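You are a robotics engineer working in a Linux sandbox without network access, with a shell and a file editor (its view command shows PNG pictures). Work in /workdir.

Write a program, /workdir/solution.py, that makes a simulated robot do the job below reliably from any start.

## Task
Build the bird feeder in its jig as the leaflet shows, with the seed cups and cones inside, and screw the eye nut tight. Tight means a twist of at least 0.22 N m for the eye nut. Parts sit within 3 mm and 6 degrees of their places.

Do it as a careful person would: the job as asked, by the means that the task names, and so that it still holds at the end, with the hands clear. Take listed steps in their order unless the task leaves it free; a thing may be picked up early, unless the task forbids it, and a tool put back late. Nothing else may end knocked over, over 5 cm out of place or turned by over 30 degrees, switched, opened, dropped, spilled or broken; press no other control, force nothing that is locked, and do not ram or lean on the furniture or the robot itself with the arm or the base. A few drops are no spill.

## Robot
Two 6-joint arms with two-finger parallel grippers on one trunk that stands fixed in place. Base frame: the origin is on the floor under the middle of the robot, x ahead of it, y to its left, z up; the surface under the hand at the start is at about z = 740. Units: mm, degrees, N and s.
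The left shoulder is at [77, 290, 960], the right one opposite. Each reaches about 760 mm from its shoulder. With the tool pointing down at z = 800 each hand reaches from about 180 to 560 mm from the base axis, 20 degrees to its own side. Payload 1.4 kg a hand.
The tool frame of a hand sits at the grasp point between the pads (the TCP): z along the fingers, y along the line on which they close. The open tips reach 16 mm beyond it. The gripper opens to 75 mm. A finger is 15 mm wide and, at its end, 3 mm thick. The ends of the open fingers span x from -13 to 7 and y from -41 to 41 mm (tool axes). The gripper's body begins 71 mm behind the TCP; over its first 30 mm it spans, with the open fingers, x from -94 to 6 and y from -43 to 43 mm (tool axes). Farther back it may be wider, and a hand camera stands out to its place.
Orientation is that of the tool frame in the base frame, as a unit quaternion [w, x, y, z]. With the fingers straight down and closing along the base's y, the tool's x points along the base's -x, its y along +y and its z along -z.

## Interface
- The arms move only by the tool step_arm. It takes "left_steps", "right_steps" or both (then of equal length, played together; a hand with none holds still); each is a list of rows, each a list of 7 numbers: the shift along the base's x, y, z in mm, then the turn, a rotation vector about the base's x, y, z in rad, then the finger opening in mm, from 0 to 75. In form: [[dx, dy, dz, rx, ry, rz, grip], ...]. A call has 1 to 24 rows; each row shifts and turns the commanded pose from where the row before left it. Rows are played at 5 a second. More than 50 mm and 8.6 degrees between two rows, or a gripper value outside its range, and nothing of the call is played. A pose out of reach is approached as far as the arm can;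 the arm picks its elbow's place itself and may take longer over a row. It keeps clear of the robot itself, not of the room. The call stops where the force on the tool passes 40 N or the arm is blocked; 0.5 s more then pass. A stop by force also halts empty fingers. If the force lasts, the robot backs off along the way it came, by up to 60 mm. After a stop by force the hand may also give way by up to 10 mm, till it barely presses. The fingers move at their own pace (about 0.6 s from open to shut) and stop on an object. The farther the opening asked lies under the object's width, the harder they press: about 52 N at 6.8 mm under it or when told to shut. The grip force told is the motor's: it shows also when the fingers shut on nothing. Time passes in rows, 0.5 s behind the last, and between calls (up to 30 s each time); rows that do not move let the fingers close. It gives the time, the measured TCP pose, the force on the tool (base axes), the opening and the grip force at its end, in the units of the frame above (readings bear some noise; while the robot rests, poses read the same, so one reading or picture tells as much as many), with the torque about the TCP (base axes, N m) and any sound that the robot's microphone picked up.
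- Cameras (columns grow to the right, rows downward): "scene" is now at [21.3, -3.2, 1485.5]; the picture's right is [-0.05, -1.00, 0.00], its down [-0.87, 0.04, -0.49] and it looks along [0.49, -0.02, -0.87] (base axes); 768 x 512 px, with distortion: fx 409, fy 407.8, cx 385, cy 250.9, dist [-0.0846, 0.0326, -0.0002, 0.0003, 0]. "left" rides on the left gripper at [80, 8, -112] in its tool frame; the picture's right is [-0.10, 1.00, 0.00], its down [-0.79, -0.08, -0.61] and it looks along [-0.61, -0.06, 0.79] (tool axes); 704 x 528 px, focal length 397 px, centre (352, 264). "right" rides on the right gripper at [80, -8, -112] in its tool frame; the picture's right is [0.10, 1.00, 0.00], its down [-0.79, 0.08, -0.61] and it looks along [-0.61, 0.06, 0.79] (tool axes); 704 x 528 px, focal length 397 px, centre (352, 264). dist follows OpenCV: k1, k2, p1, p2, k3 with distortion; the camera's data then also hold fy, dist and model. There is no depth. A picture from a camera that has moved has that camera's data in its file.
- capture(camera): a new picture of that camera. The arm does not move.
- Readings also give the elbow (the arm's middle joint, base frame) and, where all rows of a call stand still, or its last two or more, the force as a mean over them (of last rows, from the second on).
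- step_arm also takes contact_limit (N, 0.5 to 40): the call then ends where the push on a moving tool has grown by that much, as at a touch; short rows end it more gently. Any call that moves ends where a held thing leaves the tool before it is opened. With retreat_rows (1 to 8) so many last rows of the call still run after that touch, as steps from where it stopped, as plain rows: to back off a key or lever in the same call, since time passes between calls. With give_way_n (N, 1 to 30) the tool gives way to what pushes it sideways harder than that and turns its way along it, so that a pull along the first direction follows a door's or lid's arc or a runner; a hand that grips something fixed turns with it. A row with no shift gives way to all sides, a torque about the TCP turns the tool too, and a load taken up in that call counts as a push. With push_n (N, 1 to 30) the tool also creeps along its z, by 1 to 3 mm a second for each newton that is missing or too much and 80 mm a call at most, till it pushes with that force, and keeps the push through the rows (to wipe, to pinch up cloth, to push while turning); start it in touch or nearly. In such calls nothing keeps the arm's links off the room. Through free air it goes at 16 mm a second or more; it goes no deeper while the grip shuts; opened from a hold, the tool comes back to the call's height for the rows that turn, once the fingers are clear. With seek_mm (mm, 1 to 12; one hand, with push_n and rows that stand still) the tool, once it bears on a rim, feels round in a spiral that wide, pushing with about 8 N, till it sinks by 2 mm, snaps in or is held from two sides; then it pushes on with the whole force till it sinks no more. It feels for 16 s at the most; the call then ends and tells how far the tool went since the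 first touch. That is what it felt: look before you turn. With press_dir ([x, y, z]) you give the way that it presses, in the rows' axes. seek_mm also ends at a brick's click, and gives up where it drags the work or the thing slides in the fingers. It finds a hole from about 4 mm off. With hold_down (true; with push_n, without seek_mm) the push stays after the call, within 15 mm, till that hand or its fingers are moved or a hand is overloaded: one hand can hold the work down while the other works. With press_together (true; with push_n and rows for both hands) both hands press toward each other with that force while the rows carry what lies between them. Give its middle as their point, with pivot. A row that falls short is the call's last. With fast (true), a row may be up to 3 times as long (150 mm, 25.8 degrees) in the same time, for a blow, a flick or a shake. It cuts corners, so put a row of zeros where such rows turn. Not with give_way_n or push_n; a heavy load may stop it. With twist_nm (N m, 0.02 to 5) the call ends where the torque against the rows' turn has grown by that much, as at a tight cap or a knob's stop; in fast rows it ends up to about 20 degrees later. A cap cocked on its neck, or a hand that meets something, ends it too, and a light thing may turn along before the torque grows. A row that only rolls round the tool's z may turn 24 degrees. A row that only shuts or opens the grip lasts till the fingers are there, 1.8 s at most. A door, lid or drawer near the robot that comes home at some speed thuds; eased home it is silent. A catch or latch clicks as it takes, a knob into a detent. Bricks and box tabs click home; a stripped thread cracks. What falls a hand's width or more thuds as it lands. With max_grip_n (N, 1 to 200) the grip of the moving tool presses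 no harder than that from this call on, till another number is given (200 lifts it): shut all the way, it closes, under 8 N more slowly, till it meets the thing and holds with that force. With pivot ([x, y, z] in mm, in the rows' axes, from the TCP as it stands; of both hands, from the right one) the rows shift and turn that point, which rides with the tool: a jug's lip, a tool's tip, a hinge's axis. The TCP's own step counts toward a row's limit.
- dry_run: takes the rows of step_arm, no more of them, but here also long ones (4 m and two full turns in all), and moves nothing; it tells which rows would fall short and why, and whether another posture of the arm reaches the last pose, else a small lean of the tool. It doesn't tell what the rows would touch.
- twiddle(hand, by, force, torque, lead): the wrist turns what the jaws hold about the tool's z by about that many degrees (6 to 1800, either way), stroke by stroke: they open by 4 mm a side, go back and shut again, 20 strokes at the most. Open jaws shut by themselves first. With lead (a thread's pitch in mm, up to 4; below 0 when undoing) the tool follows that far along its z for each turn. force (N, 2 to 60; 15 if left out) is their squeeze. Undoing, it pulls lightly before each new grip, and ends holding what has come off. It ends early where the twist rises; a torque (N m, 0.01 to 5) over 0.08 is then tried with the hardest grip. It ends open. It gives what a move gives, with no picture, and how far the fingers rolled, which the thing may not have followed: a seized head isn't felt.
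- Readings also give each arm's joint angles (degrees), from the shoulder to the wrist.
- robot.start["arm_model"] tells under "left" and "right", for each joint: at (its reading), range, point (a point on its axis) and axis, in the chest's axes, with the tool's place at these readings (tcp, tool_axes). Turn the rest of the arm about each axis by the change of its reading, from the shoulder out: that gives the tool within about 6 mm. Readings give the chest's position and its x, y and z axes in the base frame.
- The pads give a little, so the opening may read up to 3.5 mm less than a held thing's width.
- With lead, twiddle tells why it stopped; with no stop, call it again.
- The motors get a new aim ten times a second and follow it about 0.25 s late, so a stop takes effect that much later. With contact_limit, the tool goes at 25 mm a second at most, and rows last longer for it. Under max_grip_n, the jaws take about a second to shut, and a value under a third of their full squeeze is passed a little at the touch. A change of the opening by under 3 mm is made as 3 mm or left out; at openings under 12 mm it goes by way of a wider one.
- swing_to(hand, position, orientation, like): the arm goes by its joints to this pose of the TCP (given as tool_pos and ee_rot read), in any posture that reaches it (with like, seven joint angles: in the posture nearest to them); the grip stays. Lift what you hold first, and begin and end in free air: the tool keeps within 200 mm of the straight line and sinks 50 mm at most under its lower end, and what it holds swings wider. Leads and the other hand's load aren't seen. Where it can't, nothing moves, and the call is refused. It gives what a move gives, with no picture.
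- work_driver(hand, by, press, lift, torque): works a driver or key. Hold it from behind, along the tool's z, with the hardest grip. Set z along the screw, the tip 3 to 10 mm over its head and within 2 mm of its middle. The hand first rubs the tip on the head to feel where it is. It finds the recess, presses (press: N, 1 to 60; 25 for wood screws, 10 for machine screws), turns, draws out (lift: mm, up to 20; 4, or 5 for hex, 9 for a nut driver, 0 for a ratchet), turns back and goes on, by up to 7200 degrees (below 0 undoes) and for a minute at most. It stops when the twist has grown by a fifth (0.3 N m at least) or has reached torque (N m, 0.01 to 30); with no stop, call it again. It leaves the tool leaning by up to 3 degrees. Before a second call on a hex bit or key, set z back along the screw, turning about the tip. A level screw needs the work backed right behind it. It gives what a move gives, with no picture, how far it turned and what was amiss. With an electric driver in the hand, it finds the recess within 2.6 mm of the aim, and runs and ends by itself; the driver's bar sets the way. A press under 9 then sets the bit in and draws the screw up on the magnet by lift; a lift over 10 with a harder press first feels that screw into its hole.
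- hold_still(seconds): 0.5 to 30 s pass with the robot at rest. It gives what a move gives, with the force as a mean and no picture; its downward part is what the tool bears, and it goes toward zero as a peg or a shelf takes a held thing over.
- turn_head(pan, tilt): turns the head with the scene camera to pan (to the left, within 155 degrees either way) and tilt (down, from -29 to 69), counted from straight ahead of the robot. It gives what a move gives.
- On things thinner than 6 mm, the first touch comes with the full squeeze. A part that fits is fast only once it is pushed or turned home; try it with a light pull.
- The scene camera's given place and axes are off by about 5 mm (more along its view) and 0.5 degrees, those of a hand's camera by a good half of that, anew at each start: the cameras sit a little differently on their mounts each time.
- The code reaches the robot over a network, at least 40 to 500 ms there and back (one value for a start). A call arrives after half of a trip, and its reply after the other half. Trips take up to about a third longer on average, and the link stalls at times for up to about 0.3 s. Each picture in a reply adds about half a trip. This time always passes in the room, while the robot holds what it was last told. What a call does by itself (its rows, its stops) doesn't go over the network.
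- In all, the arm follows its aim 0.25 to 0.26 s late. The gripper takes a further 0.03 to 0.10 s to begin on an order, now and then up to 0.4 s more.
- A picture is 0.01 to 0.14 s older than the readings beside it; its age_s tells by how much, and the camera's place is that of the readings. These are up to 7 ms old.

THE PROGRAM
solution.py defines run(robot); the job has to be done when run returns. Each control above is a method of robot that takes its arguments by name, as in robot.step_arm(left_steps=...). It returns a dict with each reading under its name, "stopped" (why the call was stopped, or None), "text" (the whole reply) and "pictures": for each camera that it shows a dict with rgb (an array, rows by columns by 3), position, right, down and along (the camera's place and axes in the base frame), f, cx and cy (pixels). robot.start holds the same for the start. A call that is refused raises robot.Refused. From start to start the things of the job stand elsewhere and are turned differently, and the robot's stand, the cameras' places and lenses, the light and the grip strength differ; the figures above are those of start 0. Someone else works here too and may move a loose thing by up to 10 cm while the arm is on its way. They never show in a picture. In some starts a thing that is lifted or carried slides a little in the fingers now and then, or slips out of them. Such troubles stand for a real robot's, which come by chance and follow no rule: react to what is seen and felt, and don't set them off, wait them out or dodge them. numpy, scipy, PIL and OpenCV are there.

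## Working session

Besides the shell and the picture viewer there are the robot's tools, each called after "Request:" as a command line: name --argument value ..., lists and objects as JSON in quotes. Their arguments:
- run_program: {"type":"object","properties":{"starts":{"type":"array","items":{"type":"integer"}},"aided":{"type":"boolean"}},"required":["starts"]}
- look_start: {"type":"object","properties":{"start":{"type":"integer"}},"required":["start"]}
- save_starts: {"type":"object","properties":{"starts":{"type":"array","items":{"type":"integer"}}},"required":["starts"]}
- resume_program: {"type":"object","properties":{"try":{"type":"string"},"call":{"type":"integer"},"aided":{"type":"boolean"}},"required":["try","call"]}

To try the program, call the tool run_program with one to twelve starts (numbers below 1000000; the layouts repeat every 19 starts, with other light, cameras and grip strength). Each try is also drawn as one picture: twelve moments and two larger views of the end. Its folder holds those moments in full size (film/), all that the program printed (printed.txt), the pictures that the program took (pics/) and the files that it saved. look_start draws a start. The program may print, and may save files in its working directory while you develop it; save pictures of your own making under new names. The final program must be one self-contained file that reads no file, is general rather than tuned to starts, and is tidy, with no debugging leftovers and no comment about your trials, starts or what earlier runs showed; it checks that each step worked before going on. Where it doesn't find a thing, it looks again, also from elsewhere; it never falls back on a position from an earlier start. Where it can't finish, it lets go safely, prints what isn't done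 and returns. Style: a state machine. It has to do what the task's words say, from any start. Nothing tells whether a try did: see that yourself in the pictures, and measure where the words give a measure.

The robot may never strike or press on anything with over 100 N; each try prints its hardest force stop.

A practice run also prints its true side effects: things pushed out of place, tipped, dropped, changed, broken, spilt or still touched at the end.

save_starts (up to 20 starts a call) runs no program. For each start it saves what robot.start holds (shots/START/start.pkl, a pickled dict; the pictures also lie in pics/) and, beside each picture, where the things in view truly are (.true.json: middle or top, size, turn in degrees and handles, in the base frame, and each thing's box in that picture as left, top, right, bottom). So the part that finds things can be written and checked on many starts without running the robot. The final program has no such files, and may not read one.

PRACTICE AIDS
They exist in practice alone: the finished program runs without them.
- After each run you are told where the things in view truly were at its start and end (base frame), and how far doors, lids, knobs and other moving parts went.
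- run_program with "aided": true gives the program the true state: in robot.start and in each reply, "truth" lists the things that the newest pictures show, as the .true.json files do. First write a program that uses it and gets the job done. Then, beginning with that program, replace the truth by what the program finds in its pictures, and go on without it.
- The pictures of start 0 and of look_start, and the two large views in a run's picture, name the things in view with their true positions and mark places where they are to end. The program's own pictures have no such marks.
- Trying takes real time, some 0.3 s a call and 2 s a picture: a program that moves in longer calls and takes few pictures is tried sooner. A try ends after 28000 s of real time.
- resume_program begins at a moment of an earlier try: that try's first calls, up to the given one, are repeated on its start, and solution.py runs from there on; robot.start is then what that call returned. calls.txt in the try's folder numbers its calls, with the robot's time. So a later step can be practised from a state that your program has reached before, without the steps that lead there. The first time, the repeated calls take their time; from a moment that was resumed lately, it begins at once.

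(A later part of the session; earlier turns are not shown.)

```bash
cd /workdir; cat src/j_build.py
```

```text
# ---------------------------------------------------------------- the job

def survey_pose(target):
    x = 0.5 * target[0] + 110
    tilt = np.degrees(np.arctan2(target[0] - x + 95, 380)) - 20
    return shift(x, target[1], 980) @ turn(Y, 180 - tilt)


class Builder:
    """The state machine; each state does one thing and returns the next state."""

    MOST_TROUBLES, MOST_ROUNDS, MOST_STROKES, MOST_SECONDS = 8, 30, 60, 3300

    def __init__(self, robot):
        self.robot = robot
        self.drive = Drive(robot)
        self.world = World(robot, self.drive)
        self.hands = Hands(self.drive, self.world)
        self.seat = self.part = self.leg = self.fitting = self.screwing = self.blocked = self.just_seen = None
        self.scans, self.troubles, self.rounds, self.strokes, self.tight = [], 0, 0, 0, False

    def run(self, state):
        while state:
            try:
                state = state() if self.drive.time < self.MOST_SECONDS else self.finish()
            except (Trouble, self.robot.Refused) as trouble:
                print(f"Trouble: {trouble}.")
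                self.troubles += 1
                if self.leg:
                    self.leg.first.arm.handicap += 0.7
                state = self.recover if self.troubles <= self.MOST_TROUBLES else self.finish

    def open_seats(self):
        taken = [part.seat for part in self.world.parts]
        return [seat for step in LEAFLET_STEPS for seat in step if seat not in taken]

    # ---- finding things

    def wake(self):
        self.hands.park_both()
        for pan, tilt in ((0, 60), (0, 52), (15, 60), (-15, 60), (0, 68)):
            if self.world.find_kit(self.world.capture("scene")):
                for arm in self.drive.arms:
                    self.world.calibrate_mount(arm)
                return self.survey
            self.robot.turn_head(pan=pan, tilt=tilt)
        print("The jig was not found.")
        return self.finish

    def table_places(self, step):
        places = apply(self.world.kit, np.array(list(itertools.product(range(-215, 160, step), range(-560, 560, step), [0]))))
        floor = self.world.floor()
        return np.c_[places[:, :2], floor.heights[floor.cells(places)] + 10]

    def scan_from(self, arm):
        self.world.look([arm])
        self.scans.append(self.world.scan(self.world.views[arm], arm.hand))

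    def survey(self):
        """Looks over the whole table."""
        world, hands = self.world, self.hands
        hands.park_both()
        view = world.capture("scene")
        view.cov = spread(8, 1.5)
        world.locate(view, world.bodies())
        self.scans = [world.scan(view, "scene")]
        for arm, x in itertools.product(self.drive.arms, (-110, 100)):
            if hands.try_go(arm, survey_pose(apply(world.kit, np.array([x, -SIDE[arm.hand] * 280, 0])))):
                self.scan_from(arm)
        world.confirm(self.scans)
        return self.search

    def search(self):
        """Looks for the missing parts in the pictures; then also from nearby, where one may be or least has been seen."""
        world, places, visited = self.world, self.table_places(20), np.zeros((0, 3))
        for attempt in range(10):
            guess = world.take_stock(self.scans, self.table_places(5), 1 + 8 * (attempt % 2), max(2 - 0.15 * attempt, 1.5))
            if not world.missing:
                break
            neighbours = np.linalg.norm(places[:, None, :2] - places[:, :2], axis=2) < 70
            unseen = neighbours @ np.exp(-2 * sum(scan.sharpness(places) for scan in self.scans))
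            targets = ([apply(guess.pose, guess.shape.centre)] if guess else []) + list(places[np.argsort(-unseen)])
            target = next(each for each in targets if np.linalg.norm(visited - each, axis=1).min(initial=np.inf) > 60)
            visited = np.vstack([visited, target])
            for arm in self.drive.arms[::1 if target[1] > 0 else -1]:
                if self.hands.watch(arm, target + SPHERE[:40] * (30, 30, 4), Z, distances=(230, 300, 380)):
                    self.scan_from(arm)
                    break
        self.scans = []
        return self.choose

    # ---- planning

    def grasps(self, kind):
        """The grasps of a kind; after troubles their costs are blurred, so that another one gets its turn."""
        poses, widths, costs = kind.grasps
        return [poses, widths, costs + 1.5 * self.troubles * RNG.random(len(costs))]

    def source(self, part, room):
        """Where a part is taken; after troubles the fingers may graze what it lies on."""
        corners = apply(part.pose, part.shape.corners)
        pose = moved(part.pose, np.clip(room.ground(corners) - corners[:, 2].min(), 0, 3) * Z)
        spot = Spot(room, part.kind, self.grasps(part.kind), [pose], part.way, max(part.travel, 6))
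        spot.need -= 0.5 * min(self.troubles, 3)
        return spot

    def target(self, room, grasps):
        seat, kit = self.seat, self.world.kit
        nose = shift(*seat.nose)
        poses = [kit @ seat.pose @ nose @ turn(X, -roll) @ turn(Z, spin) @ inverse(nose) for roll in seat.rolls for spin in seat.spins]
        costs = np.repeat(0.25 * np.abs(seat.rolls), len(seat.spins))
        return Spot(room, seat.kind, grasps, poses, kit[:3, :3] @ seat.way, seat.travel, (4, 2), seat.stops, costs)

    def free_places(self, part, rests=None):
        """Where the part can be laid without being in the way of the perches or of the part that it has blocked."""
        kit = self.world.kit
        kept = [Body(PERCH.shape, kit @ moved(seat.pose, -40 * seat.way)) for seat in self.open_seats() if seat.kind is PERCH]
        places = self.world.floor([part], kept).free_places(part.kind, rests or part.kind.rests, kit)
        return [(cost + self.rounds * RNG.random(), pose) for cost, pose in places
                if not self.blocked or self.nearness(self.blocked, Body(part.shape, pose)) > 20]

    def nearness(self, leg, body):
        return min(hold.nearness(self.seat.kind.shape, body) for hold in (leg.first, leg.last))

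    def candidates(self):
        """The loose parts that suit the seat, the nearest to the jig first.

        That one is the only choice if it lies on the jig, or is a slat, which the growing roof would shut in.
        """
        offsets = {part: abs((inverse(self.world.kit) @ part.pose)[:2, 3]).max()
                   for part in self.world.loose() if part.kind is self.seat.kind}
        parts = sorted(offsets, key=offsets.get)
        return parts[:1] if parts and (offsets[parts[0]] < 110 or parts[0].kind is SLAT and self.troubles < 3) else parts

    def detour(self, part, source, room, target):
        """A first leg for a part that no hand can bring straight to its seat: to the other hand, or to the mat."""
        arms = self.drive.arms
        finders = (lambda: best_relay(arms, source, room, self.free_places(part), target),
                   lambda: best_handover(arms, source, room, target))
        return next(filter(None, (finder() for finder in finders[::-1 if part.kind.long else 1])), None)

    def choose(self):
        """Picks the next seat of the leaflet, and the part and hold that suit it best."""
        world, arms, seats = self.world, self.drive.arms, self.open_seats()
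        if not seats:
            return self.reach_nut
        if seats[0] is not self.seat:
            self.seat, self.troubles, self.rounds = seats[0], 0, 0
            arms[0].handicap = arms[1].handicap = 0.0
        self.count_round()
        self.blocked, self.leg, world.margin = None, None, 3.0 / (1 + self.troubles)
        parts = self.candidates()
        if not parts:
            raise Trouble(f"no {self.seat.kind.name} is in sight")
        target = self.target(world.room(None, parts if len(parts) == 1 else ()), self.grasps(self.seat.kind))
        for part in parts:
            leg = best_transfer(arms, self.source(part, world.room(None, [part])), target, self.leg.cost - 5 if self.leg else 22)
            if leg:
                self.part, self.leg = part, leg
        return self.take if self.leg and self.leg.cost < 9 else self.make_way

    def make_way(self):
        """Plans as if no other part lay about; if one is then in the way, it is put aside first."""
        world, arms, direct = self.world, self.drive.arms, self.leg
        rooms = [world.room(None, [part, *world.strays()]) for part in self.candidates()]
        options = [(part, self.source(part, room), room) for part, room in zip(self.candidates(), rooms)]
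        target = self.target(rooms[0], self.grasps(self.seat.kind))
        finders = (lambda part, source, room: best_transfer(arms, source, target, direct.cost - 4 if direct else 22),
                   lambda part, source, room: self.detour(part, source, room, target),
                   lambda part, source, room: best_relay(arms, source, room, self.free_places(part)))
        plans = ((finder(*option), option[0]) for finder in finders[:1 if direct else 3] for option in options)
        leg, part = next((plan for plan in plans if plan[0]), (direct, self.part))
        if not leg:
            for part, _, _ in options:
                if self.troubles % 2 and part in world.strays() and not self.at_seat(part):
                    world.lose(part)
            raise Trouble(f"no way was found to take the {self.seat.kind.name}")
        blockers = [other for other in world.strays() if other is not part and self.nearness(leg, other) < world.margin + 1]
        if leg is direct or not blockers:
            self.leg, self.part = leg, part
            return self.take
        self.blocked = leg
        for blocker in blockers:
            room = world.room(None, [blocker])
            aside = best_relay(arms, self.source(blocker, room), room, self.free_places(blocker))
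            if aside:
                self.leg, self.part = aside, blocker
                return self.take
        self.blocked = None
        if not direct:
            raise Trouble(f"the {blockers[0].kind.name} is in the way and can't be moved")
        return self.take

    def at_seat(self, part):
        middles = [apply(pose, part.shape.centre) for pose in (part.pose, self.world.kit @ self.seat.pose)]
        return np.linalg.norm(middles[0] - middles[1]) < 12

    def count_round(self):
        self.rounds += 1
        if self.rounds > self.MOST_ROUNDS:
            self.troubles = self.MOST_TROUBLES
            raise Trouble(f"the {self.seat.kind.name} gets no nearer to its seat")

    def carry(self):
        """Decides where the part in hand goes next, as it is truly held."""
        self.count_round()
        part, arms = self.part, self.drive.arms
        room = self.world.room(None, [part])
        held, self.leg = InHand(part, arms), None
        if not self.blocked and self.troubles % 3 != 2:
            self.leg = best_transfer(arms, held, self.target(room, held.grasps), 40)
            if self.leg:
                return self.fit
            self.leg = self.detour(part, held, room, self.target(room, self.grasps(part.kind)))
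        self.leg = self.leg or self.way_down(part)
        return self.hand_over if self.leg.taker else self.set_down

    def way_down(self, part):
        """A leg that ends with a held part on the mat; if it can't be laid in a way that it rests in, then as it hangs."""
        arms, room = self.drive.arms, self.world.room(None, [part])
        for rests in (part.kind.rests, [frame(axes=part.pose[:3, :3])]):
            leg = best_relay(arms, InHand(part, arms), room, self.free_places(part, rests))
            if leg:
                return leg
        raise Trouble(f"the {part.kind.name} can't be put anywhere as it is held")

    # ---- doing

    def take(self):
        hold, noted = self.leg.first, self.part.pose
        if self.part in self.world.strays() and self.part is not self.just_seen:
            self.hands.inspect(self.part, hold.arm)
            self.just_seen = self.part
            if max(gap(noted, self.part.pose)) > 6:
                return self.choose
        if not self.hands.grasp(self.part, hold):
            self.drive.set_grip(hold.arm, AJAR)
            return self.choose
        self.hands.lift(self.part, hold)
        return self.carry

    def hand_over(self):
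        self.hands.hand_over(self.part, self.leg.second, self.leg.taker)
        return self.carry

    def set_down(self):
        self.hands.set_down(self.part, self.leg.second)
        self.troubles += self.troubles % 3 == 2
        return self.choose

    def fit(self):
        part, hold = self.part, self.leg.second
        eyes = self.hands.bring(part, hold, self.world.kit[:3, :3] @ self.seat.way)
        self.hands.see(eyes, part)
        if part.kind is CUP:
            self.world.sort_ends(part)
        if max(gap(hold.grasp, inverse(part.in_hand))) > 4 or not self.hands.has_room(part, hold):
            return self.carry
        self.fitting = Fitting(self.hands, part, self.seat, hold, eyes)
        self.fitting.run()
        part.travel, part.way = self.seat.travel, self.fitting.way
        self.hands.let_go(part, hold)
        return self.check

    def check(self):
        if not self.fitting.seated():
            raise Trouble(f"the {self.part.kind.name} is not quite in its seat")
        self.drive.set_grip(self.fitting.arm, AJAR)
        print(f"Put in: {self.part.kind.name}.")
        return self.choose

    def reach_nut(self):
        nut = next(part for part in self.world.parts if part.kind is NUT)
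        self.screwing = Screwing(self.hands, nut)
        self.screwing.plan_run_down()
        return self.run_down

    def count_stroke(self):
        self.strokes += 1
        if self.strokes > self.MOST_STROKES:
            self.troubles = self.MOST_TROUBLES
            raise Trouble("the eye nut does not get tight")

    def run_down(self):
        self.count_stroke()
        return self.run_down if self.screwing.run_down() else self.tighten

    def tighten(self):
        self.count_stroke()
        twists = self.screwing.tighten()
        if twists[-1] >= Screwing.TIGHT:
            return self.check_nut
        if len(twists) < 20 or np.mean(twists[-6:]) > Screwing.SLACK:
            return self.tighten
        self.screwing.plan_run_down()
        return self.run_down

    def check_nut(self):
        if self.screwing.height() > NUT_HOME + 4:
            raise Trouble("the eye nut binds before it is down")
        self.tight = True
        print("The eye nut is tight.")
        return self.finish

    # ---- ending

    def back_out(self, arm):
        """Gets a hand into free air; it keeps the part that it holds."""
        part = self.hands.held(arm)
        if part and arm.width < EMPTY:
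            self.world.lose(part)
        elif not part and arm.grip == 0:
            self.drive.set_grip(arm, arm.width + 14)
        self.hands.leave(arm)
        if not self.hands.held(arm):
            self.drive.set_grip(arm, AJAR)

    def recover(self):
        """Goes on from what the hands still hold, or else from a new look at the table."""
        for arm in self.drive.arms:
            self.back_out(arm)
        return self.carry if self.part and self.part.holder else self.survey if self.world.kit is not None else self.wake

    def lay_aside(self, arm):
        part = self.hands.held(arm)
        if part:
            self.hands.set_down(part, self.way_down(part).second)

    def lower(self, arm):
        """Lowers a part that could not be laid aside till it touches, and opens the hand."""
        part = self.hands.held(arm)
        if part:
            self.hands.exits[arm] = [arm.pose]
            with contextlib.suppress(Trouble):
                self.drive.line(arm, moved(arm.pose, (TABLE_HEIGHT - arm.pose[2, 3]) * Z), contact_limit=10)
            self.world.lose(part)
            self.back_out(arm)

    def finish(self):
        """Leaves the hands empty and clear of the feeder, and tells what is not done."""
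        self.blocked = None
        for action, arm in itertools.product((self.back_out, self.lay_aside, self.lower, self.hands.park, self.hands.park), self.drive.arms):
            try:
                action(arm)
            except (Trouble, self.robot.Refused) as trouble:
                print(f"Trouble: {trouble}.")
        left = [f"put in the {seat.kind.name}" for seat in self.open_seats()] + ["tighten the eye nut"] * (not self.tight)
        print("Not done: " + "; ".join(left) + "." if left else "The bird feeder is built.")
        return None
```

```bash
cd /workdir; cat src/d_kit.py
```

```text
# ---------------------------------------------------------------- the kit; its origin is the middle of the base's top

TABLE_HEIGHT = 740.0
MAT_TOP, TABLE_TOP, ROD_TOP, ROOF_PITCH = -30.0, -38.0, 146.7, 22.0
LEAD_IN, THREAD_PITCH, NUT_HOME, EYE = 4.3, 1.0, 136.3, 28.7
CUP_HEIGHT = 36.0
SIGNS = (-1, 1)


def roof(x):
    return 107.0 - abs(x) * np.tan(np.radians(ROOF_PITCH))


def on_roof(x):
    return shift(x, 0, roof(x)) @ turn(Y, np.sign(x) * ROOF_PITCH)


def mirrored(*outline):
    return [(sign * x, z) for sign in SIGNS for x, z in outline]


BASE = Shape(
    (box(both(70.1), both(95.1), (-20, 0)),
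     *[box(both(20.2), (s * 71.8, s * 84.2), (-18, 0)) for s in SIGNS],
     *[rod(15.3, (-15, 0), shift(s * 32), 32) for s in SIGNS],
     *[box((s * 45, s * 70.1), (t * 39.8, t * 50.2), (-15.1, -4.7)) for s in SIGNS for t in SIGNS]),
    rod(2.9, (0, ROD_TOP)), *[rod(2.9, (0, 15.7), shift(0, s * 45)) for s in SIGNS])
JIG_AND_RACKS = Shape(
    box(both(78.2), both(103.1), (MAT_TOP, -20)),
    *[(box((s * 50.2, s * 78.2), (t * 75.1, t * 103.1), (-20, -12)),
       box((s * 50.2, s * 70.1), (t * 75.1, t * 95.1), (-20, -12))) for s in SIGNS for t in SIGNS],
    box((-35.3, 115.3), (-215.8, -134.2), (MAT_TOP, -14)),
    *[box((x - 5, x + 5), (122, 400), (MAT_TOP, -22)) for x in (-15, 95)],
    *[box((x - 3.9, x + 3.9), (125, 284.6), (MAT_TOP, -22)) for x in (-145.5, -110.5)],
    *[box((x - 8, x + 8), (-375, -235), (MAT_TOP, -20)) for x in (0, 80)],
    *[box((x - 8, x + 8), (y + t * 3.5, y + t * 9.7), (-20, -11)) for x in (0, 80) for y in (-255, -305) for t in SIGNS],
    *[rod(2.5, (MAT_TOP, -16), shift(-115, y)) for y in (-160.3, -230.3)])
MAT = Shape(box((-190, 149.7), both(409.7), (TABLE_TOP, MAT_TOP)), spacing=4)
TABLE = Shape(box((-220, 500), both(900), (TABLE_TOP - 100, TABLE_TOP)))
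LEAFLET = Shape(box((165, 400), (-330, 330), (TABLE_TOP, 40)), box((200, 400), (-330, 330), (40, 130)),
                box((240, 400), (-330, 330), (130, 260)))

TURNED = [turn(Z, angle) for angle in (0, 180)]
ROUND = [turn(Z, angle) for angle in range(0, 360, 15)]


def pinches(points, width, cost=0.0, axes=np.eye(4), depths=(0, 6, 10)):
    """Places where the pads can take a part, closing along y of the given axes."""
    return [(shift(*point) @ axes, width, cost + 0.02 * abs(point[0]), depths) for point in points]


@dataclass(eq=False)
class Kind:
    """One kind of part: its shape, the turns that leave it alike, how it can be held and how it can lie.

    The blur is the factor by which a fit of its edges is less certain than their number suggests.
    """
    name: str
    shape: Shape
    twins: list
    pinches: list
    rests: list
    tones: tuple
    squeeze: float = 200
    blur: float = 20

    @property
    def long(self):
        return self.shape.radius > 50

    @property
    def round(self):
        return len(self.twins) >= len(ROUND)

    @cached_property
    def template(self):
        """A few points on the edges (place, direction, face normals, whether round), and a few inside."""
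        place, tangent, _, first, second, smooth, length, _ = self.shape.outline
        chosen = RNG.choice(len(place), 130, p=length / length.sum())
        direction = np.where(smooth[:, None], unit(first + second), tangent)
        inner = RNG.uniform(self.shape.corners.min(0), self.shape.corners.max(0), (600, 3))
        inner = inner[self.shape.distance(inner) < -1.5][:24]
        return *[column[chosen].astype(np.float32) for column in (place, direction, first, second)], smooth[chosen], inner

    @cached_property
    def grasps(self):
        """Poses of the tool in the part's frame, with the width held and how poor the hold is."""
        found = []
        for pinch, width, cost, depths in self.pinches:
            for depth, lean, flip in itertools.product(depths, range(0, 360, 10), TURNED):
                pose = pinch @ turn(Y, lean) @ flip @ shift(2.5 - 0.2 * depth, 0, -depth)
                if gripper(width + 2).distance(apply(inverse(pose), self.shape.skin)).min() > 0:
                    found.append((pose, width, cost + 0.1 * depth))
        return [np.array(column) for column in zip(*found)]


# Tones: red over green and green over blue (as logarithms, less those of the mat), and how busy the texture is,
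# each as a mean and a spread.
WOOD = (((0.37, 0.44, 0.05), (0.06, 0.06, 0.1)),)
RED = (((0.97, 0.2, 0.03), (0.15, 0.1, 0.1)),)
GREEN = (((-0.37, 0.35, 0.03), (0.1, 0.08, 0.1)),)
SEEDS = (((0.28, 0.5, 0.11), (0.06, 0.08, 0.05)),)
PAPER = (((0.13, 0.19, 0.03), (0.06, 0.08, 0.04)), ((0.21, 0.41, 0.035), (0.04, 0.06, 0.02)),
         ((0.2, 0.45, 0.1), (0.07, 0.08, 0.05)))
STEEL = (((0.08, 0.1, 0.15), (0.1, 0.12, 0.08)), ((0.19, 0.24, 0.07), (0.05, 0.06, 0.06)))
TONES = (WOOD, RED, GREEN, SEEDS, PAPER, STEEL)
BACKGROUND = (((0.26, 0.39, 0.01), (0.035, 0.04, 0.02)), ((0, 0, 0.01), (0.04, 0.05, 0.02)))

ACROSS = turn(X, 90)
PERCH = Kind("perch", Shape(Convex([(s * x, y, z) for s in SIGNS for x, half in ((31.5, 5), (33, 3.5))
                                    for y in both(half) for z in both(half)])),
             [turn(X, angle) @ end for angle in range(0, 360, 90) for end in TURNED],
             pinches([(x, 0, 0) for x in (5, 12, 18, 24)], 10, depths=(6, 10, 14))
             + pinches([(x, 0, 0) for x in (1, 8)], 10, 0.3, turn(Y, 5), (10, 15)), [np.eye(4)], WOOD, 30)
CUP = Kind("seed cup", Shape(rod(15.1, (0, CUP_HEIGHT), sides=24), spacing=1), ROUND,
           pinches([(0, 0, z) for z in (22, 28)], 30, depths=(3, 8)), [np.eye(4), turn(Y, 90)], PAPER, 25)
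CONE = Kind("cone", Shape(lathe([(12.4, 0), (17.3, 7), (19.1, 17), (18.3, 29), (15.3, 41), (10.5, 50), (4, 54.3)]), spacing=1), ROUND,
            pinches([(0, 0, 20)], 37, depths=(2, 6)), [np.eye(4), turn(Y, 100)], SEEDS, 25, 400)
GABLE = Kind("gable", Shape(
    (box(both(72), both(6), (0, 24.4)), *[box((s * 58.5, s * 65.7), both(6), (11.6, 24.4)) for s in SIGNS]),
    box(both(20), both(6), (-16, 0)),
    *[slab(mirrored(*pair), 6) for pair in (((58.5, 24.4), (39.9, 29.2)), ((39.9, 29.2), (32, 43.3)),
                                            ((32, 43.3), (35.9, 59.4)))],
    (slab(mirrored((35.9, 59.4), (56, 73.7), (56, roof(56)), (7.7, roof(7.7))), 6), box(both(7.7), both(6), (85.2, 104))),
    *[rod(2.9, (0, 9.1), on_roof(s * x)) for s in SIGNS for x in (19.4, 50)]), TURNED,
    pinches([(0, 0, 72), (0, 0, 55), (24, 0, 80), (42, 0, 78), (20, 0, 45), (45, 0, 13)], 12, depths=(0, 6))
    + pinches([(0, 0, -8)], 40, 2, turn(Z, 90), (6, 10)), [ACROSS], WOOD)
RAIL = Kind("side rail", Shape((box(both(94), both(3), both(13)),
                                *[box((s * 71.2, s * 85), both(3), (-13, -5.2)) for s in SIGNS])), TURNED,
            pinches([(x, 0, 4) for x in (0, 15, 28, 42, 56)], 6) + pinches([(x, 0, 0) for x in (0, 50)], 26, 2, ACROSS, (10, 13)),
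            [ACROSS, np.eye(4), turn(X, 180)], RED)
BEAM = Kind("ridge beam", Shape((box(both(94), both(7), both(12)), box(both(3.5), both(3.5), both(12)),
                                 *[box((s * 71.3, s * 84.8), both(7), (-12, -6.4)) for s in SIGNS])), TURNED,
            pinches([(x, 0, 3) for x in (0, 16, 30, 44, 58)], 14) + pinches([(x, 0, 0) for x in (0, 25, 50)], 24, 2, ACROSS, (6, 10)),
            [np.eye(4), ACROSS, turn(X, 180)], WOOD)
SLAT = Kind("roof slat", Shape((box(both(100), both(16), both(3.5)), *[rod(3.5, both(3.5), shift(s * 78)) for s in SIGNS])),
            [end @ face for end in TURNED for face in (np.eye(4), turn(X, 180))],
            pinches([(x, 0, 0) for x in (0, 20, 38, 55)], 32, depths=(8, 11, 13, 14.3)), [np.eye(4)], GREEN)
BOARD = Kind("ridge board", Shape((Convex([(x, y, z) for x in both(100) for y, z in mirrored((15, 0), (15, 12), (12, 15))]),
                                   Convex([(x, y, z) for x in both(100) for y, z in mirrored((15, 0), (0, 6))]),
                                   box(both(3.6), both(3.6), (0, 15)))), TURNED,
             pinches([(x, 0, 6) for x in (0, 18, 36, 54, 72)], 30, depths=(7, 10, 12))
             + pinches([(x, 0, 7.5) for x in (0, 25, 50)], 30, 1, depths=(14,)), [np.eye(4), turn(X, 180), ACROSS], RED)
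BEAD = Kind("spacer", Shape((rod(11.1, both(5.1), sides=24), rod(3.4, both(5.1))), spacing=1),
            [spin @ face for spin in ROUND for face in (np.eye(4), turn(X, 180))],
            pinches([(0, 0, 0)], 22, depths=(8, 11, 13)), [np.eye(4), ACROSS], WOOD)
NUT = Kind("eye nut", Shape((rod(10.5, (0, 14.2), sides=24), rod(3.6, (0, 8))), *hoop(12.5, 3.4, EYE), spacing=1), TURNED,
           pinches([(0, 0, 38)], 7, depths=(2,)) + pinches([(0, 0, EYE)], 32, 1, turn(Z, 90), (8, 12, 14))
           + [pinch for angle in range(0, 180, 30) for pinch in pinches([(0, 0, 7)], 21, 0, turn(Z, angle), (8, 11, 13))],
           [np.eye(4), turn(X, 104.5)], STEEL)

RACKED = ([(PERCH, shift(-127.7, 142 + 42 * k, -17), 0) for k in range(4)]
          + [(SLAT, shift(40, 142 + 60 * k, -18.5), 0) for k in range(4)]
          + [(GABLE, shift(40, y, -14), 16) for y in (-150, -200)]
          + [(RAIL, shift(40, y, -7), 9) for y in (-255, -305)])
LOOSE = (CUP, CUP, CONE, CONE, BEAM, BOARD, BEAD, NUT)
PRESSABLE = (PERCH, RAIL, BEAM, SLAT, BOARD)


@dataclass(eq=False)
class Seat:
    """A part's place in the feeder, and the way it goes in.

    The gates are the distances short of home at which something has to enter; the nose is the point that enters first,
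    or the middle of two that lie the reach to either side. It may be let go at one of the stops, rolled by one of the rolls.
    """
    kind: Kind
    pose: np.ndarray
    way: np.ndarray
    gates: tuple
    nose: tuple
    reach: float = 0.0
    stops: tuple = (0,)
    rolls: tuple = (0,)
    spins: tuple = (0,)

    @property
    def travel(self):
        return self.gates[0]


ALONG = turn(Z, 90)
LEAFLET_STEPS = (
    [Seat(PERCH, shift(s * 81, t * 45, -10), -s * X, (22,), (-s * 33, 0, 0), stops=(0, 5, 9)) for s in (1, -1) for t in SIGNS],
    [Seat(CUP, shift(s * 32, 0, -15), -Z, (15,), (0, 0, 0), stops=(0, 7)) for s in (1, -1)],
    [Seat(CONE, shift(0, s * 45), -Z, (15.7,), (0, 0, 0)) for s in SIGNS],
    [Seat(GABLE, shift(0, s * 78, 0.8), -Z, (15.2,), (0, 0, -16), 20) for s in (1, -1)],
    [Seat(RAIL, shift(s * 62.1, 0, 17.2) @ ALONG, -Z, (12.6, 7.8), (0, 0, -5.2), 78, (0, 4)) for s in (1, -1)],
    [Seat(BEAM, shift(0, 0, 92.5) @ ALONG, -Z, (66.2, 24.3, 5.6), (0, 0, -12), 78, (0, 15))],
    [Seat(SLAT, shift(z=1) @ on_roof(x) @ shift(z=3.5) @ ALONG, -on_roof(x)[:3, 2], (9.1,), (0, 0, -3.5), 78, (0, 3, 4.6, 6),
          np.sign(x) * np.array((0, 6, 11))) for x in (-50, 50, 19.4, -19.4)],
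    [Seat(BOARD, shift(0, 0, 110.1) @ ALONG, -Z, (30.6,), (0, 0, 6), stops=(0, 8))],
    [Seat(BEAD, shift(0, 0, 130.7), -Z, (21.1,), (0, 0, -5.1), stops=(0, 6, 12))],
    [Seat(NUT, shift(0, 0, ROD_TOP - LEAD_IN), -Z, (LEAD_IN,), (0, 0, 0), spins=range(0, 180, 15))])
```

```bash
cd /workdir; cat src/f_vision.py; cat dev/p6.py dev/t43.py
```

```text
# ---------------------------------------------------------------- seeing

@dataclass(eq=False)
class Body:
    """A rigid thing: its shape, its pose, the covariance of that pose, and whether its edges are looked for."""
    shape: Shape
    pose: np.ndarray
    cov: np.ndarray = None
    traced: bool = True


class View:
    """One picture, as from a pinhole camera whose pose is x right, y down, z along."""

    BINS = 8

    def __init__(self, picture):
        self.focal = np.array([picture["f"], picture.get("fy", picture["f"])], float)
        self.middle = np.array([picture["cx"], picture["cy"]], float)
        image = np.ascontiguousarray(picture["rgb"], np.uint8)
        if "dist" in picture:
            matrix = np.array([[self.focal[0], 0, self.middle[0]], [0, self.focal[1], self.middle[1]], [0, 0, 1]])
            image = cv2.undistort(image, matrix, np.array(picture["dist"], float))
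        self.rgb = image
        self.size = np.array(image.shape[1::-1])
        self.pose = self.told = picture_pose(picture)
        self.cov = None
        self.channels = cv2.GaussianBlur(image @ np.float32([[0.33, 0.9, -0.45], [0.34, -0.9, -0.45], [0.33, 0, 0.9]]),
                                         (0, 0), 0.7)
        self.maps = {}

    def project(self, points):
        local = (points - self.pose[:3, 3]) @ self.pose[:3, :3]
        return local[..., :2] / np.maximum(local[..., 2:], 1e-3) * self.focal + self.middle

    def rays(self, pixels):
        flat = (np.atleast_2d(pixels) - self.middle) / self.focal
        return unit(np.c_[flat, np.ones(len(flat))] @ self.pose[:3, :3].T)

    def on_plane(self, pixels, height):
        rays = self.rays(pixels)
        return self.pose[:3, 3] + rays * ((height - self.pose[2, 3]) / rays[:, 2:])

    def inside(self, pixels, margin=4):
        return ((pixels > margin) & (pixels < self.size - margin)).all(-1)

    def pixel_motion(self, points):
        """How the points' pixels move as the points move: n x 2 x 3."""
        local = (points - self.pose[:3, 3]) @ self.pose[:3, :3]
        axes = self.pose[:3, :3].T
        return (axes[None, :2] - (local[:, :2] / local[:, 2:])[:, :, None] * axes[2]) \
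            * (self.focal[None, :, None] / local[:, 2, None, None])

    def sample(self, image, pixels):
        if not pixels.size:
            return np.zeros((*pixels.shape[:-1], image.shape[2]), np.float32)
        flat = pixels.reshape(-1, pixels.shape[-2], 2).astype(np.float32) if pixels.ndim > 2 \
            else pixels[:, None].astype(np.float32)
        return cv2.remap(image, flat, None, cv2.INTER_LINEAR, borderMode=cv2.BORDER_REPLICATE) \
            .reshape(*pixels.shape[:-1], -1)

    def edge_map(self, blur):
        """For each edge direction, how much edge lies near each pixel (0 to 255), less what is common there."""
        if not self.maps:
            smooth = cv2.GaussianBlur(self.channels, (0, 0), 0.7)
            gx, gy = cv2.Sobel(smooth, cv2.CV_32F, 1, 0, scale=0.125), cv2.Sobel(smooth, cv2.CV_32F, 0, 1, scale=0.125)
            ones = np.ones(3, np.float32)
            xx, yy, xy = (gx * gx) @ ones, (gy * gy) @ ones, (gx * gy) @ ones
            contrast = np.sqrt(xx + yy) / (smooth[..., 0] + 25)
            contrast = np.maximum(contrast - 0.8 * cv2.GaussianBlur(np.minimum(contrast, 0.04), (0, 0), 3), 0)
            strength = contrast / (contrast + 0.02)
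            angle = np.arctan2(2 * xy, xx - yy)
            self.maps[0] = [np.uint8(255 * strength * np.maximum(np.cos(angle - 2 * np.pi * k / self.BINS), 0) ** 3)
                            for k in range(self.BINS)]
        if blur not in self.maps:
            self.maps[blur] = np.array([cv2.GaussianBlur(layer, (0, 0), blur) for layer in self.maps[0]])
        return self.maps[blur]

    def drop_blurred_maps(self):
        self.maps = {blur: layers for blur, layers in self.maps.items() if not blur}

    def edge_scores(self, points, bins, blur):
        """For each set of edge points, how much edge of their directions lies there."""
        return self.edge_at(self.project(points), bins, blur).mean(-1)

    def edge_at(self, pixels, bins, blur):
        column, row = ((pixels[..., k] + 0.5).astype(int).clip(0, self.size[k] - 1) for k in (0, 1))
        return self.edge_map(blur)[bins, row, column] * np.float32(blur ** 0.5 / 255)


def in_sight(eye, points, bodies):
    """Which of the points none of the bodies hides from the eye."""
    depth = np.linalg.norm(points - eye, axis=1)
    rays, seen = (points - eye) / depth[:, None], np.ones(len(points), bool)
    for body in bodies:
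        near = rays_near(eye, rays, apply(body.pose, body.shape.centre), body.shape.radius)
        near = near[seen[near]]
        if len(near):
            axes = body.pose[:3, :3]
            seen[near] = body.shape.cast((eye - body.pose[:3, 3]) @ axes, rays[near] @ axes) > depth[near] - 0.2
    return seen


def shown_edges(view, bodies, traced, pitch):
    """The edge points of the traced bodies that the view should show, some pitch pixels apart: place, tangent, owner."""
    eye, columns = view.pose[:3, 3], [np.zeros((0, 10))]
    for index, body in enumerate(bodies):
        if body.traced if traced is None else body in traced:
            place, tangent, out, first, second, smooth, length, rank = body.shape.outline
            sight = place - (eye - body.pose[:3, 3]) @ body.pose[:3, :3]
            seen = length * np.linalg.norm(np.cross(tangent, sight), axis=1) * view.focal[0] / (sight ** 2).sum(1)
            keep = (rank * pitch < seen) & (~smooth | ((first * sight).sum(1) * (second * sight).sum(1) < 0))
            keep &= view.inside(view.project(apply(body.pose, place)))
            columns.append(np.c_[place[keep], tangent[keep], np.full(keep.sum(), index),
                                 apply(body.pose, place[keep] + 0.3 * out[keep])])
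    table = np.vstack(columns)
    table = table[in_sight(eye, table[:, 7:], bodies)]
    return table[:, :3], table[:, 3:6], table[:, 6].astype(int)


class Trace:
    """The model edges that a view should show, as points in their bodies' frames."""

    def __init__(self, view, bodies, traced=None, pitch=4.0, edges=None):
        self.view, self.bodies = view, bodies
        self.place, self.tangent, self.owner = edges or shown_edges(view, bodies, traced, pitch)
        self.update()

    def update(self):
        poses = np.array([body.pose for body in self.bodies])[self.owner]
        self.points = np.einsum("nij,nj->ni", poses[:, :3, :3], self.place) + poses[:, :3, 3]
        self.pixels = self.view.project(self.points)
        self.motion = self.view.pixel_motion(self.points)
        self.along = unit(np.einsum("nij,njk,nk->ni", self.motion, poses[:, :3, :3], self.tangent))
        self.across = self.along[:, ::-1] * (-1, 1)

    def of(self, bodies):
        return np.isin(self.owner, [i for i, body in enumerate(self.bodies) if body in bodies])

    def bins(self):
        return (np.arctan2(self.across[:, 1], self.across[:, 0]) / np.pi * View.BINS).round().astype(int) % View.BINS

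    def jacobian(self, origin):
        """Pixel motion for a twist of the points about the origin: n x 2 x 6."""
        return np.concatenate([self.motion, np.cross((self.points - origin)[:, None], self.motion)], axis=2)

    def measure(self, reach):
        """Finds the picture's edges across each model edge: their offsets and how clear they are."""
        steps = np.arange(-reach - 2, reach + 3)
        grid = self.pixels[:, None] + steps[:, None] * self.across[:, None]
        profile = sum(self.view.sample(self.view.channels, grid + k * self.along[:, None]) for k in (-1.5, 0, 1.5)) / 3
        slope = np.linalg.norm(profile[:, 2:] - profile[:, :-2], axis=2) / 2
        before, here, after = slope[:, :-2], slope[:, 1:-1], slope[:, 2:]
        contrast = np.maximum(here - 0.6, 0) / (profile[:, 2:-2, 0] + 25)
        self.clarity = np.where((here >= before) & (here > after), contrast ** 2 / (contrast ** 2 + 0.018 ** 2), 0)
        self.offsets = steps[2:-2] + 0.5 * (after - before) / np.maximum(2 * here - before - after, 1e-6)
        self.anchor, self.normal = self.pixels.copy(), self.across.copy()
        return self

    def match(self, width):
        """For each point, the offset to the likeliest edge and the weight that it deserves."""
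        offsets = self.offsets - ((self.pixels - self.anchor) * self.normal).sum(1)[:, None]
        likely = self.clarity * np.exp(-0.5 * (offsets / width) ** 2)
        rows, best = np.arange(len(offsets)), likely.argmax(1)
        return offsets[rows, best], likely[rows, best] ** 2 / (likely.sum(1) + 0.05)

    def support(self, bodies=None):
        """How well the picture's edges bear the model out (0 to 1), and over how many points."""
        chosen = np.ones(len(self.owner), bool) if bodies is None else self.of(bodies)
        if not chosen.any():
            return 0.0, 0
        return self.match(1.0)[1][chosen].mean(), int(chosen.sum())


def search(traces, movers, origin, cov, count=1500):
    """The twist about the origin, drawn from cov, that lays the movers' edges best on those of the pictures."""
    root = np.linalg.cholesky(cov + 1e-12 * np.eye(6))
    sets = []
    for trace in traces:
        chosen = np.flatnonzero(trace.of(movers))
        if len(chosen) > 5:
            chosen = chosen[np.linspace(0, len(chosen) - 1, min(len(chosen), 260)).astype(int)]
            sets.append((trace.view, trace.pixels[chosen].astype(np.float32),
                         (trace.jacobian(origin)[chosen] @ root).reshape(-1, 6).astype(np.float32), trace.bins()[chosen]))
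    if not sets:
        return np.zeros(6)
    stacked = np.vstack([motion for _, _, motion, _ in sets])
    values, vectors = np.linalg.eigh(2 * stacked.T @ stacked / len(stacked))
    draws = np.vstack([np.zeros(6), 1.2 * RNG.standard_normal((count, 6))])
    widest = np.sqrt(values[-1])
    for blur in [b for b in (8, 4) if widest > 1.5 * b] + [2, 2, 1, 1]:
        score = -0.002 * (draws ** 2).sum(1)
        for view, pixels, motion, bins in sets:
            tried = pixels + (draws.astype(np.float32) @ motion.T).reshape(len(draws), -1, 2)
            score += view.edge_at(tried, bins, blur).sum(1) * 2 / len(stacked)
        best = draws[np.argsort(-score)[:count // 40]]
        step = 1 / np.sqrt(values / (0.5 * blur) ** 2 + 4)
        draws = np.vstack([best, np.repeat(best, 20, 0) + (RNG.standard_normal((20 * len(best), 6)) * step) @ vectors.T])
    return root @ best[0]


def adjust(traces, free, widths=(3, 2, 1.4, 1, 0.8, 0.8), ties=(), priors=None):
    """Moves the free views and bodies till the edges agree; returns the covariance of each.

    A tie (a, b, pose of b in a, covariance) holds two of them together.
    """
    slots = {item: slice(6 * k, 6 * k + 6) for k, item in enumerate(free)}
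    priors = priors or {item: item.pose for item in free}
    for trace in traces:
        trace.update()
    traces = [trace for trace in traces if len(trace.owner)]
    for trace in traces:
        trace.measure(int(2.5 * widths[0]) + 1)
    for width in widths:
        information, pull = 1e-9 * np.eye(6 * len(free)), np.zeros(6 * len(free))
        for item, slot in slots.items():
            if item.cov is not None:
                weight = np.linalg.inv(item.cov)
                information[slot, slot] += weight
                pull[slot] += weight @ twist_between(item.pose, priors[item])
        for a, b, relative, cov in ties:
            rows = np.zeros((6, len(pull)))
            rows[:, slots[b]] = np.eye(6)
            if a in slots:
                rows[:, slots[a]] = -lever(b.pose[:3, 3] - a.pose[:3, 3])
            weighted = rows.T @ np.linalg.inv(cov)
            information += weighted @ rows
            pull += weighted @ twist_between(b.pose, a.pose @ relative)
        for trace in traces:
            offset, weight = trace.match(width)
            rows, across = np.zeros((len(offset), len(pull))), np.einsum("ni,nij->nj", trace.normal, trace.motion)
            for item, slot in slots.items():
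                chosen, sign = (slice(None), -1) if item is trace.view else (trace.of([item]), 1)
                rows[chosen, slot] = sign * np.c_[across[chosen], np.cross(trace.points[chosen] - item.pose[:3, 3], across[chosen])]
            weighted = rows.T * (weight / width ** 2)
            information += weighted @ rows
            pull += weighted @ offset
        cov = np.linalg.inv(information)
        step = cov @ pull
        for item, slot in slots.items():
            item.pose = nudged(item.pose, step[slot])
        for trace in traces:
            trace.update()
    return {item: cov[slot, slot] for item, slot in slots.items()}

# offline from a snapshot
__name__='x'; exec(open('/workdir/dev/p2.py').read())
def from_snap(d,n):
    L=pickle.load(open(d+'/log.pkl','rb')); r=Fake(1); b=Builder(r); restore(b.world,L['snaps'][n])
    for a in b.drive.arms: r.T[a.hand]=tool_pose(a.hand,a.aim); r.w[a.hand]=a.width; a.q=a.aim
    b.part=next((p for p in b.world.parts if p.holder),None); b.seat=(b.open_seats()+[None])[0]
    if b.part: r.min_width[b.part.holder.hand]=b.part.holder.width
    return b
def why(spot,arm,index,n=6):
    b=spot.bound(arm)[index]; grasp,width=spot.grasps[0][index],spot.grasps[1][index]; room=spot.room
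    for c in np.argsort(b)[:n]:
        if b[c]==np.inf: break
        part=spot.poses[c]; pose=part@grasp; q=arm.joints(pose); travel=max(spot.travel-spot.stops[c],0)+4
        centres=arm.balls_at(q); d=np.min([room.tree.query(centres)[0]]+[s.distance(apply(p,centres)) for s,p in room.solids],axis=0)-BALL_RADII
        print('  bound %.1f stop %s z'%(b[c],spot.stops[c]),pose[:3,2],'q',q.round(),'clear %.1f'%room.clearance(arm,pose,width+2*spot.gaps[-1]),'balls %.1f'%d[2:].min(),d[2:].argmin()+2,'travel',[round(float(room.clearance(arm,moved(pose,-spot.way*s),width)),1) for s in np.linspace(0,travel,3)],bool(spot.try_hold(arm,grasp,width,c)))
# zooms on given calls: dir half scale cols n...
exec(open('/workdir/dev/all.py').read())
KINDS = {k.name: k for k in (PERCH, CUP, CONE, GABLE, RAIL, BEAM, SLAT, BOARD, BEAD, NUT)}
L=run_log(sys.argv[1]); half,s,cols=map(int,sys.argv[2:5]); ns=list(map(int,sys.argv[5:])); ims=[]
for k in L['looks']:
    for n,cam,pose in k['views']:
        if n in ns:
            v=View(load(L['pic'][n])); v.pose=pose
            parts=[(Body(KINDS[name].shape,p),f) for name,p,f in k['parts']]
            bodies=[Body(BASE,k['kit']),Body(JIG_AND_RACKS,k['kit'])]+[p for p,_ in parts]+[Body(gripper(round(x[2]),False),x[1],traced=False) for x in k['arms'].values()]
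            f=[p for p,f in parts if f]
            if half and f: c=v.project(apply(f[0].pose,f[0].shape.centre)).astype(int).clip(half,v.size-half); crop=(c[0]-half,c[1]-half,c[0]+half,c[1]+half)
            else: crop=None
            ims.append(overlay(v,bodies,s,crop,pitch=float(os.environ.get('PITCH',3)),label='%d %s'%(n,cam)))
stack(ims,n=cols)
```

```bash
cd /workdir; cat src/a_head.py; cat dev/p2.py dev/all.py dev/ed.py dev/hook.py
```

```text
"""Builds the bird feeder in its jig, step by step as the leaflet shows."""
import contextlib
import copy
import heapq
import itertools
from dataclasses import dataclass
from functools import cached_property, lru_cache

import cv2
import numpy as np
from scipy.sparse.csgraph import dijkstra
from scipy.spatial import ConvexHull, cKDTree
from scipy.spatial.transform import Rotation

HANDS = ("left", "right")
X, Y, Z = np.eye(3)
RNG = np.random.default_rng(1)
SPHERE = Rotation.random(120, random_state=1).apply(Z)


# ---------------------------------------------------------------- poses (4 x 4, mm)

def unit(v):
    return v / np.maximum(np.linalg.norm(v, axis=-1, keepdims=True), 1e-9)


def rotation(vector):
    return cv2.Rodrigues(np.asarray(vector, float))[0]


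def rotation_vector(matrix):
    return Rotation.from_matrix(matrix).as_rotvec()


def frame(position=(0, 0, 0), axes=None):
    pose = np.eye(4)
    pose[:3, 3] = position
    if axes is not None:
        pose[:3, :3] = axes
    return pose


def shift(x=0.0, y=0.0, z=0.0):
    return frame((x, y, z))


def turn(axis, degrees):
    return frame(axes=rotation(axis * np.radians(degrees)))


def inverse(pose):
    return frame(-pose[:3, :3].T @ pose[:3, 3], pose[:3, :3].T)


def apply(pose, points):
    return points @ pose[:3, :3].T + pose[:3, 3]


def moved(pose, offset):
    return frame(pose[:3, 3] + offset, pose[:3, :3])


def nudged(pose, twist):
    """The pose shifted by twist[:3] and turned by twist[3:] about its own origin (base axes)."""
    return frame(pose[:3, 3] + twist[:3], rotation(twist[3:]) @ pose[:3, :3])


def twist_between(start, end):
    return np.r_[end[:3, 3] - start[:3, 3], rotation_vector(end[:3, :3] @ start[:3, :3].T)]


def gap(a, b):
    """Distance (mm) and angle (degrees) between two poses."""
    twist = twist_between(a, b)
    return np.linalg.norm(twist[:3]), np.degrees(np.linalg.norm(twist[3:]))


def unspun(pose, like):
    """The pose, turned about its own z to be nearest to another."""
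    relative = pose[:3, :3].T @ like[:3, :3]
    return pose @ turn(Z, np.degrees(np.arctan2(relative[1, 0] - relative[0, 1], relative[0, 0] + relative[1, 1])))


def spread(mm, degrees):
    """Covariance of a twist."""
    return np.diag(np.r_[np.ones(3) * mm, np.radians(np.ones(3) * degrees)] ** 2)


def blend(expected, doubt, seen, blur):
    """The pose between one that is expected and one that is seen, each with its covariance."""
    return nudged(expected, doubt @ np.linalg.solve(doubt + blur, twist_between(expected, seen)))


def skew(v):
    return np.array([[0, -v[2], v[1]], [v[2], 0, -v[0]], [-v[1], v[0], 0]])


def lever(offset):
    """Maps a twist about one point to the same motion about a point that far off."""
    matrix = np.eye(6)
    matrix[:3, 3:] = -skew(offset)
    return matrix

# offline check of the whole logic with perfect eyes: python3 dev/p2.py "[0,1]"
exec(open('/workdir/dev/all.py').read()); exec(open('/workdir/dev/fake.py').read()); exec(open('/workdir/dev/hook.py').read())
F={**pickle.load(open('dev/found_a.pkl','rb')),**pickle.load(open('dev/found_b.pkl','rb'))}
def flook(self,arms,part=None,hoped=()):
    self.refresh()
    if part: part.cov=spread(.1,.1)
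    return True
World.sort_ends=lambda *a:True
World.look=flook; Fitting.tell=lambda *a:None
_note=note
def note(*a):
    if a[0] not in ('shut','nut','turned','tighten'): _note(*a)
_grasp=Hands.grasp
def fgrasp(self,part,hold):
    self.drive.robot.min_width[hold.arm.hand]=hold.width-1
    ok=_grasp(self,part,hold)
    if ok: part.grip(hold.arm,nudged(np.eye(4),RNG.normal(0,(1.3,.2,.9,.003,.02,.003)))@part.in_hand)
    return ok
Hands.grasp=fgrasp
_let=Hands.let_go
def flet(self,part,hold):
    self.drive.robot.min_width[hold.arm.hand]=0; return _let(self,part,hold)
Hands.let_go=flet
_seated=Fitting.seated; _rd=Screwing.run_down; EMPTY=-1
Screwing.run_down=lambda s:(_rd(s),setattr(s.nut,"pose",s.nut.pose@shift(z=-4)),s.height()>NUT_HOME+1)[2]; _ti=Screwing.tighten
def ftighten(s):
    s.n=getattr(s,'n',0)+1; out=_ti(s); return [0.3] if s.n<4 else [0.5]
Screwing.tighten=ftighten
def fseated(self):
    self.part.pose=min((self.world.kit@self.seat.pose@t for t in self.part.kind.twins),key=lambda p:gap(p,self.part.pose)[1]); return _seated(self)
Fitting.seated=fseated; World.shows=lambda *a:True
Builder.survey=lambda self:self.choose
def setup(n):
    r=Fake(n%19); b=Builder(r); w=b.world; rng=np.random.default_rng(n); w.set_kit(shift(*JS[n%19]+rng.normal(0,4,2)*(n>18),778)); w.missing=[]
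    for a in b.drive.arms:
        if n>18: a.state[:6]=rng.normal(0,(.6,.6,.7,2.2,1.8,1.8)); a.state[18:20]=rng.normal(0,6,2)
    for name,p in F[n%19+19]:
        k=KINDS[name]; w.parts.append(Part(k.shape,w.kit@p,spread(1,1),False,k))
    for a in b.drive.arms: b.hands.park(a); b.drive.set_grip(a,AJAR)
    return b
if __name__=='__main__':
  for n in eval(sys.argv[1]):
    t=time.time(); b=setup(n); print('=====',n,JS[n%19],flush=True); b.run(b.choose); print('open',len(b.open_seats()),'calls',b.robot.n,'sim %.0f'%b.robot.t,'cpu %.0f'%(time.time()-t),flush=True)
import glob as _g
for _f in sorted(_g.glob('/workdir/src/*.py')): exec(compile(open(_f).read(),_f,'exec'))
exec(open('/workdir/dev/viz.py').read())
JS={0:(445,-75),2:(445,-75),1:(495,-25),3:(445,-25),9:(445,-25),11:(445,-25),16:(445,-25),4:(495,-125),8:(495,-125),14:(495,-125),5:(395,75),6:(445,75),18:(445,75),7:(395,-25),10:(395,25),17:(395,25),12:(445,-125),13:(495,25),15:(495,-75)}
def sub(f,a,b):
    f='/workdir/'+f; s=open(f).read(); assert s.count(a)==1,(f,a,s.count(a)); open(f,'w').write(s.replace(a,b))
def cut(f,a,b,new):
    f='/workdir/'+f; s=open(f).read(); assert s.count(a)==1,(f,a,s.count(a)); i=s.index(a); j=s.index(b,i) if b else len(s); open(f,'w').write(s[:i]+new+s[j:])


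# ---- development only
import pickle, time, traceback, resource
np.set_printoptions(precision=2, suppress=True, linewidth=220)
import builtins, os
def print(*a, loud=None, flush=None):
    text = ' '.join(map(str, a))
    if os.path.exists("dev/hook.py"): return builtins.print(text)
    with open('notes.txt', 'a') as f: f.write(text + '\n')
    if loud or text.startswith(('Not done', 'The bird', 'Traceback', 'wall')): builtins.print(text[:300] if not text.startswith('Trace') else text)
LOG = {'calls': [], 'looks': [], 'snaps': {}}
WALL = {}
class Rec:
    def __init__(s, robot): s._r = robot; s.start = robot.start; s.Refused = robot.Refused; s.n = 0; s.last = robot.start
    def __getattr__(s, name):
        def f(**k):
            t = time.time(); r = getattr(s._r, name)(**k); s.n += 1; WALL[name] = WALL.get(name, 0) + time.time() - t
            if 'left_tool_pos' in r: s.last = r
            LOG['calls'].append((s.n, name, k, {a: b for a, b in r.items() if a != 'pictures'}))
            if r.get('stopped'): print('   [%d] stopped:' % s.n, r['stopped'])
            elif 'out of reach' in r.get('text', ''): print('   [%d] OUT OF REACH' % s.n)
            if 'heard:' in r.get('text', ''): print('   [%d] heard:' % s.n, r['text'].split('heard:')[1][:60].strip())
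            return r
        return f
def note(*a): print('   ' + ' '.join(str(np.round(x, 1)) if isinstance(x, (np.ndarray, float)) else str(x) for x in a))
def tell(self, tag):
    e = self.errors()
    note(tag, (e[0] if not self.seat.reach else e.ravel()), 'tilt', axes_along(self.way).T @ twist_between(self.home, self.part.pose)[3:] * 57.3, 'F', self.arm.force)
Fitting.tell = tell
_capture = World.capture
def capture(self, camera):
    v = _capture(self, camera); v.n = self.robot.n; v.camera = camera; return v
World.capture = capture
_look = World.look
VERBOSE = True
def look(self, arms, part=None, hoped=()):
    before = {a: a.camera() for a in arms}; pre = part and (part.holder.pose @ part.in_hand if part.holder else part.pose)
    out = _look(self, arms, part, hoped); views = self.views
    txt = ''
    for k, (a, v) in enumerate(views.items()):
        e = twist_between(before[a][0], v.pose)
        txt += ' %s#%d d%.1f/%.1f' % (a.hand[0], v.n, np.linalg.norm(e[:3]), np.degrees(np.linalg.norm(e[3:])))
    if part: txt += ' | %s s%.2f' % (np.round(twist_between(pre, part.pose) * [1, 1, 1, 57.3, 57.3, 57.3], 1), self.support)
    if VERBOSE: print('      look' + txt)
    LOG['looks'].append(dict(views=[(v.n, v.camera, v.pose) for v in views.values()], kit=self.kit,
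        parts=[(p.kind.name, p.pose, p is part) for p in self.parts], arms={a.hand: (a.q, a.pose, a.width, a.mount, a.state.copy()) for a in self.drive.arms},
        before={a.hand: before[a][:2] for a in arms}))
    return out
World.look = look
_best_guess = best_guess
def best_guess(*a):
    s, p = _best_guess(*a); p.score = s; return s, p
def dump(): pickle.dump(LOG, open('log.pkl', 'wb'))
def run(robot):
    t = time.time()
    try: main(Rec(robot))
    except Exception: print(traceback.format_exc())
    print('wall %.0f' % (time.time() - t), {k: round(v) for k, v in WALL.items()}, 'cpu %.0f' % time.process_time(), 'MB', resource.getrusage(0).ru_maxrss // 1024)
    dump()
KINDS = {k.name: k for k in (PERCH, CUP, CONE, GABLE, RAIL, BEAM, SLAT, BOARD, BEAD, NUT)}
SEATS = [s for step in LEAFLET_STEPS for s in step]
def snapshot(w):
    return pickle.dumps(dict(n=w.robot.n, kit=w.kit, arms=[dict(a.__dict__) for a in w.drive.arms], extra=w.tints, missing=[k.name for k in w.missing],
        parts=[dict(p.__dict__, shape=None, kind=p.kind.name, seat=p.seat and SEATS.index(p.seat) + 1, holder=p.holder and p.holder.hand) for p in w.parts]))
def restore(w, blob):
    S = pickle.loads(blob); w.set_kit(S['kit']); w.robot.n = S['n']; w.tints = S['extra']; w.missing = [KINDS[k] for k in S['missing']]
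    for a, d in zip(w.drive.arms, S['arms']):
        if len(d['state']) == 21:
            s = d.pop('state'); d.pop('cov'); a.state = np.r_[s[:6] - sag(d['q']), np.zeros(12), s[12:15], 0, 0, 0, s[15:]]; a.cov = a.cov.copy(); a.cov[:6, :6] /= 9; a.cov[18:21, 18:21] /= 9
        a.__dict__.update(d)
    w.parts = []
    for d in S['parts']:
        k = KINDS[d['kind']]; p = Part(k.shape, d['pose']); p.__dict__.update(d, shape=k.shape, kind=k, seat=d['seat'] and SEATS[d['seat'] - 1], holder=d['holder'] and w.drive.arms[HANDS.index(d['holder'])]); p.gripped = p.in_hand if p.gripped is None else p.gripped; w.parts.append(p)
def where(w, p): return (inverse(w.kit) @ p.pose)[:3, 3].round().astype(int)
def wrap(name, before=None, after=None):
    old = getattr(Builder, name)
    def new(self, *a):
        t = time.process_time()
        if before: before(self)
        out = old(self, *a)
        if after: after(self, out, time.process_time() - t)
        return out
    new.__name__ = name; setattr(Builder, name, new)
def snap(b): LOG['snaps'][b.robot.n] = snapshot(b.world)
def planned(b, out, t):
    if out is None or out.__name__ in ('make_way', 'choose', 'reach_nut'): return
    leg = b.leg; h = leg.first if out.__name__ == 'take' else leg.second
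    note('==' if out.__name__ == 'take' else '--', out.__name__, b.part.kind.name, where(b.world, b.part), 'for', SEATS.index(b.seat), 'call', b.robot.n, 'cost %.1f' % leg.cost, h.arm.hand,
         'g', h.grasp[:3, 3], 'z', leg.first.pose[:3, 2], leg.second.pose[:3, 2], 'stop', leg.second.stop, 'sl %.0f' % slack(h.arm.joints(leg.second.pose)),
         'BLOCKER' if b.blocked else 'HANDOVER' if leg.taker else '' if leg.second is leg.last else 'RELAY', '%.0fs' % t)
wrap('choose', snap, planned); wrap('make_way', None, planned); wrap('carry', snap, planned)
wrap('search', None, lambda b, out, t: note('survey', [(p.kind.name[-5:], round(float(getattr(p, 'score', 0)), 1), *map(int, where(b.world, p)), round(np.degrees(np.arccos(p.pose[2, 2].clip(-1, 1))))) for p in b.world.strays()], 'missing', [k.name for k in b.world.missing], '%.0fs' % t))
```

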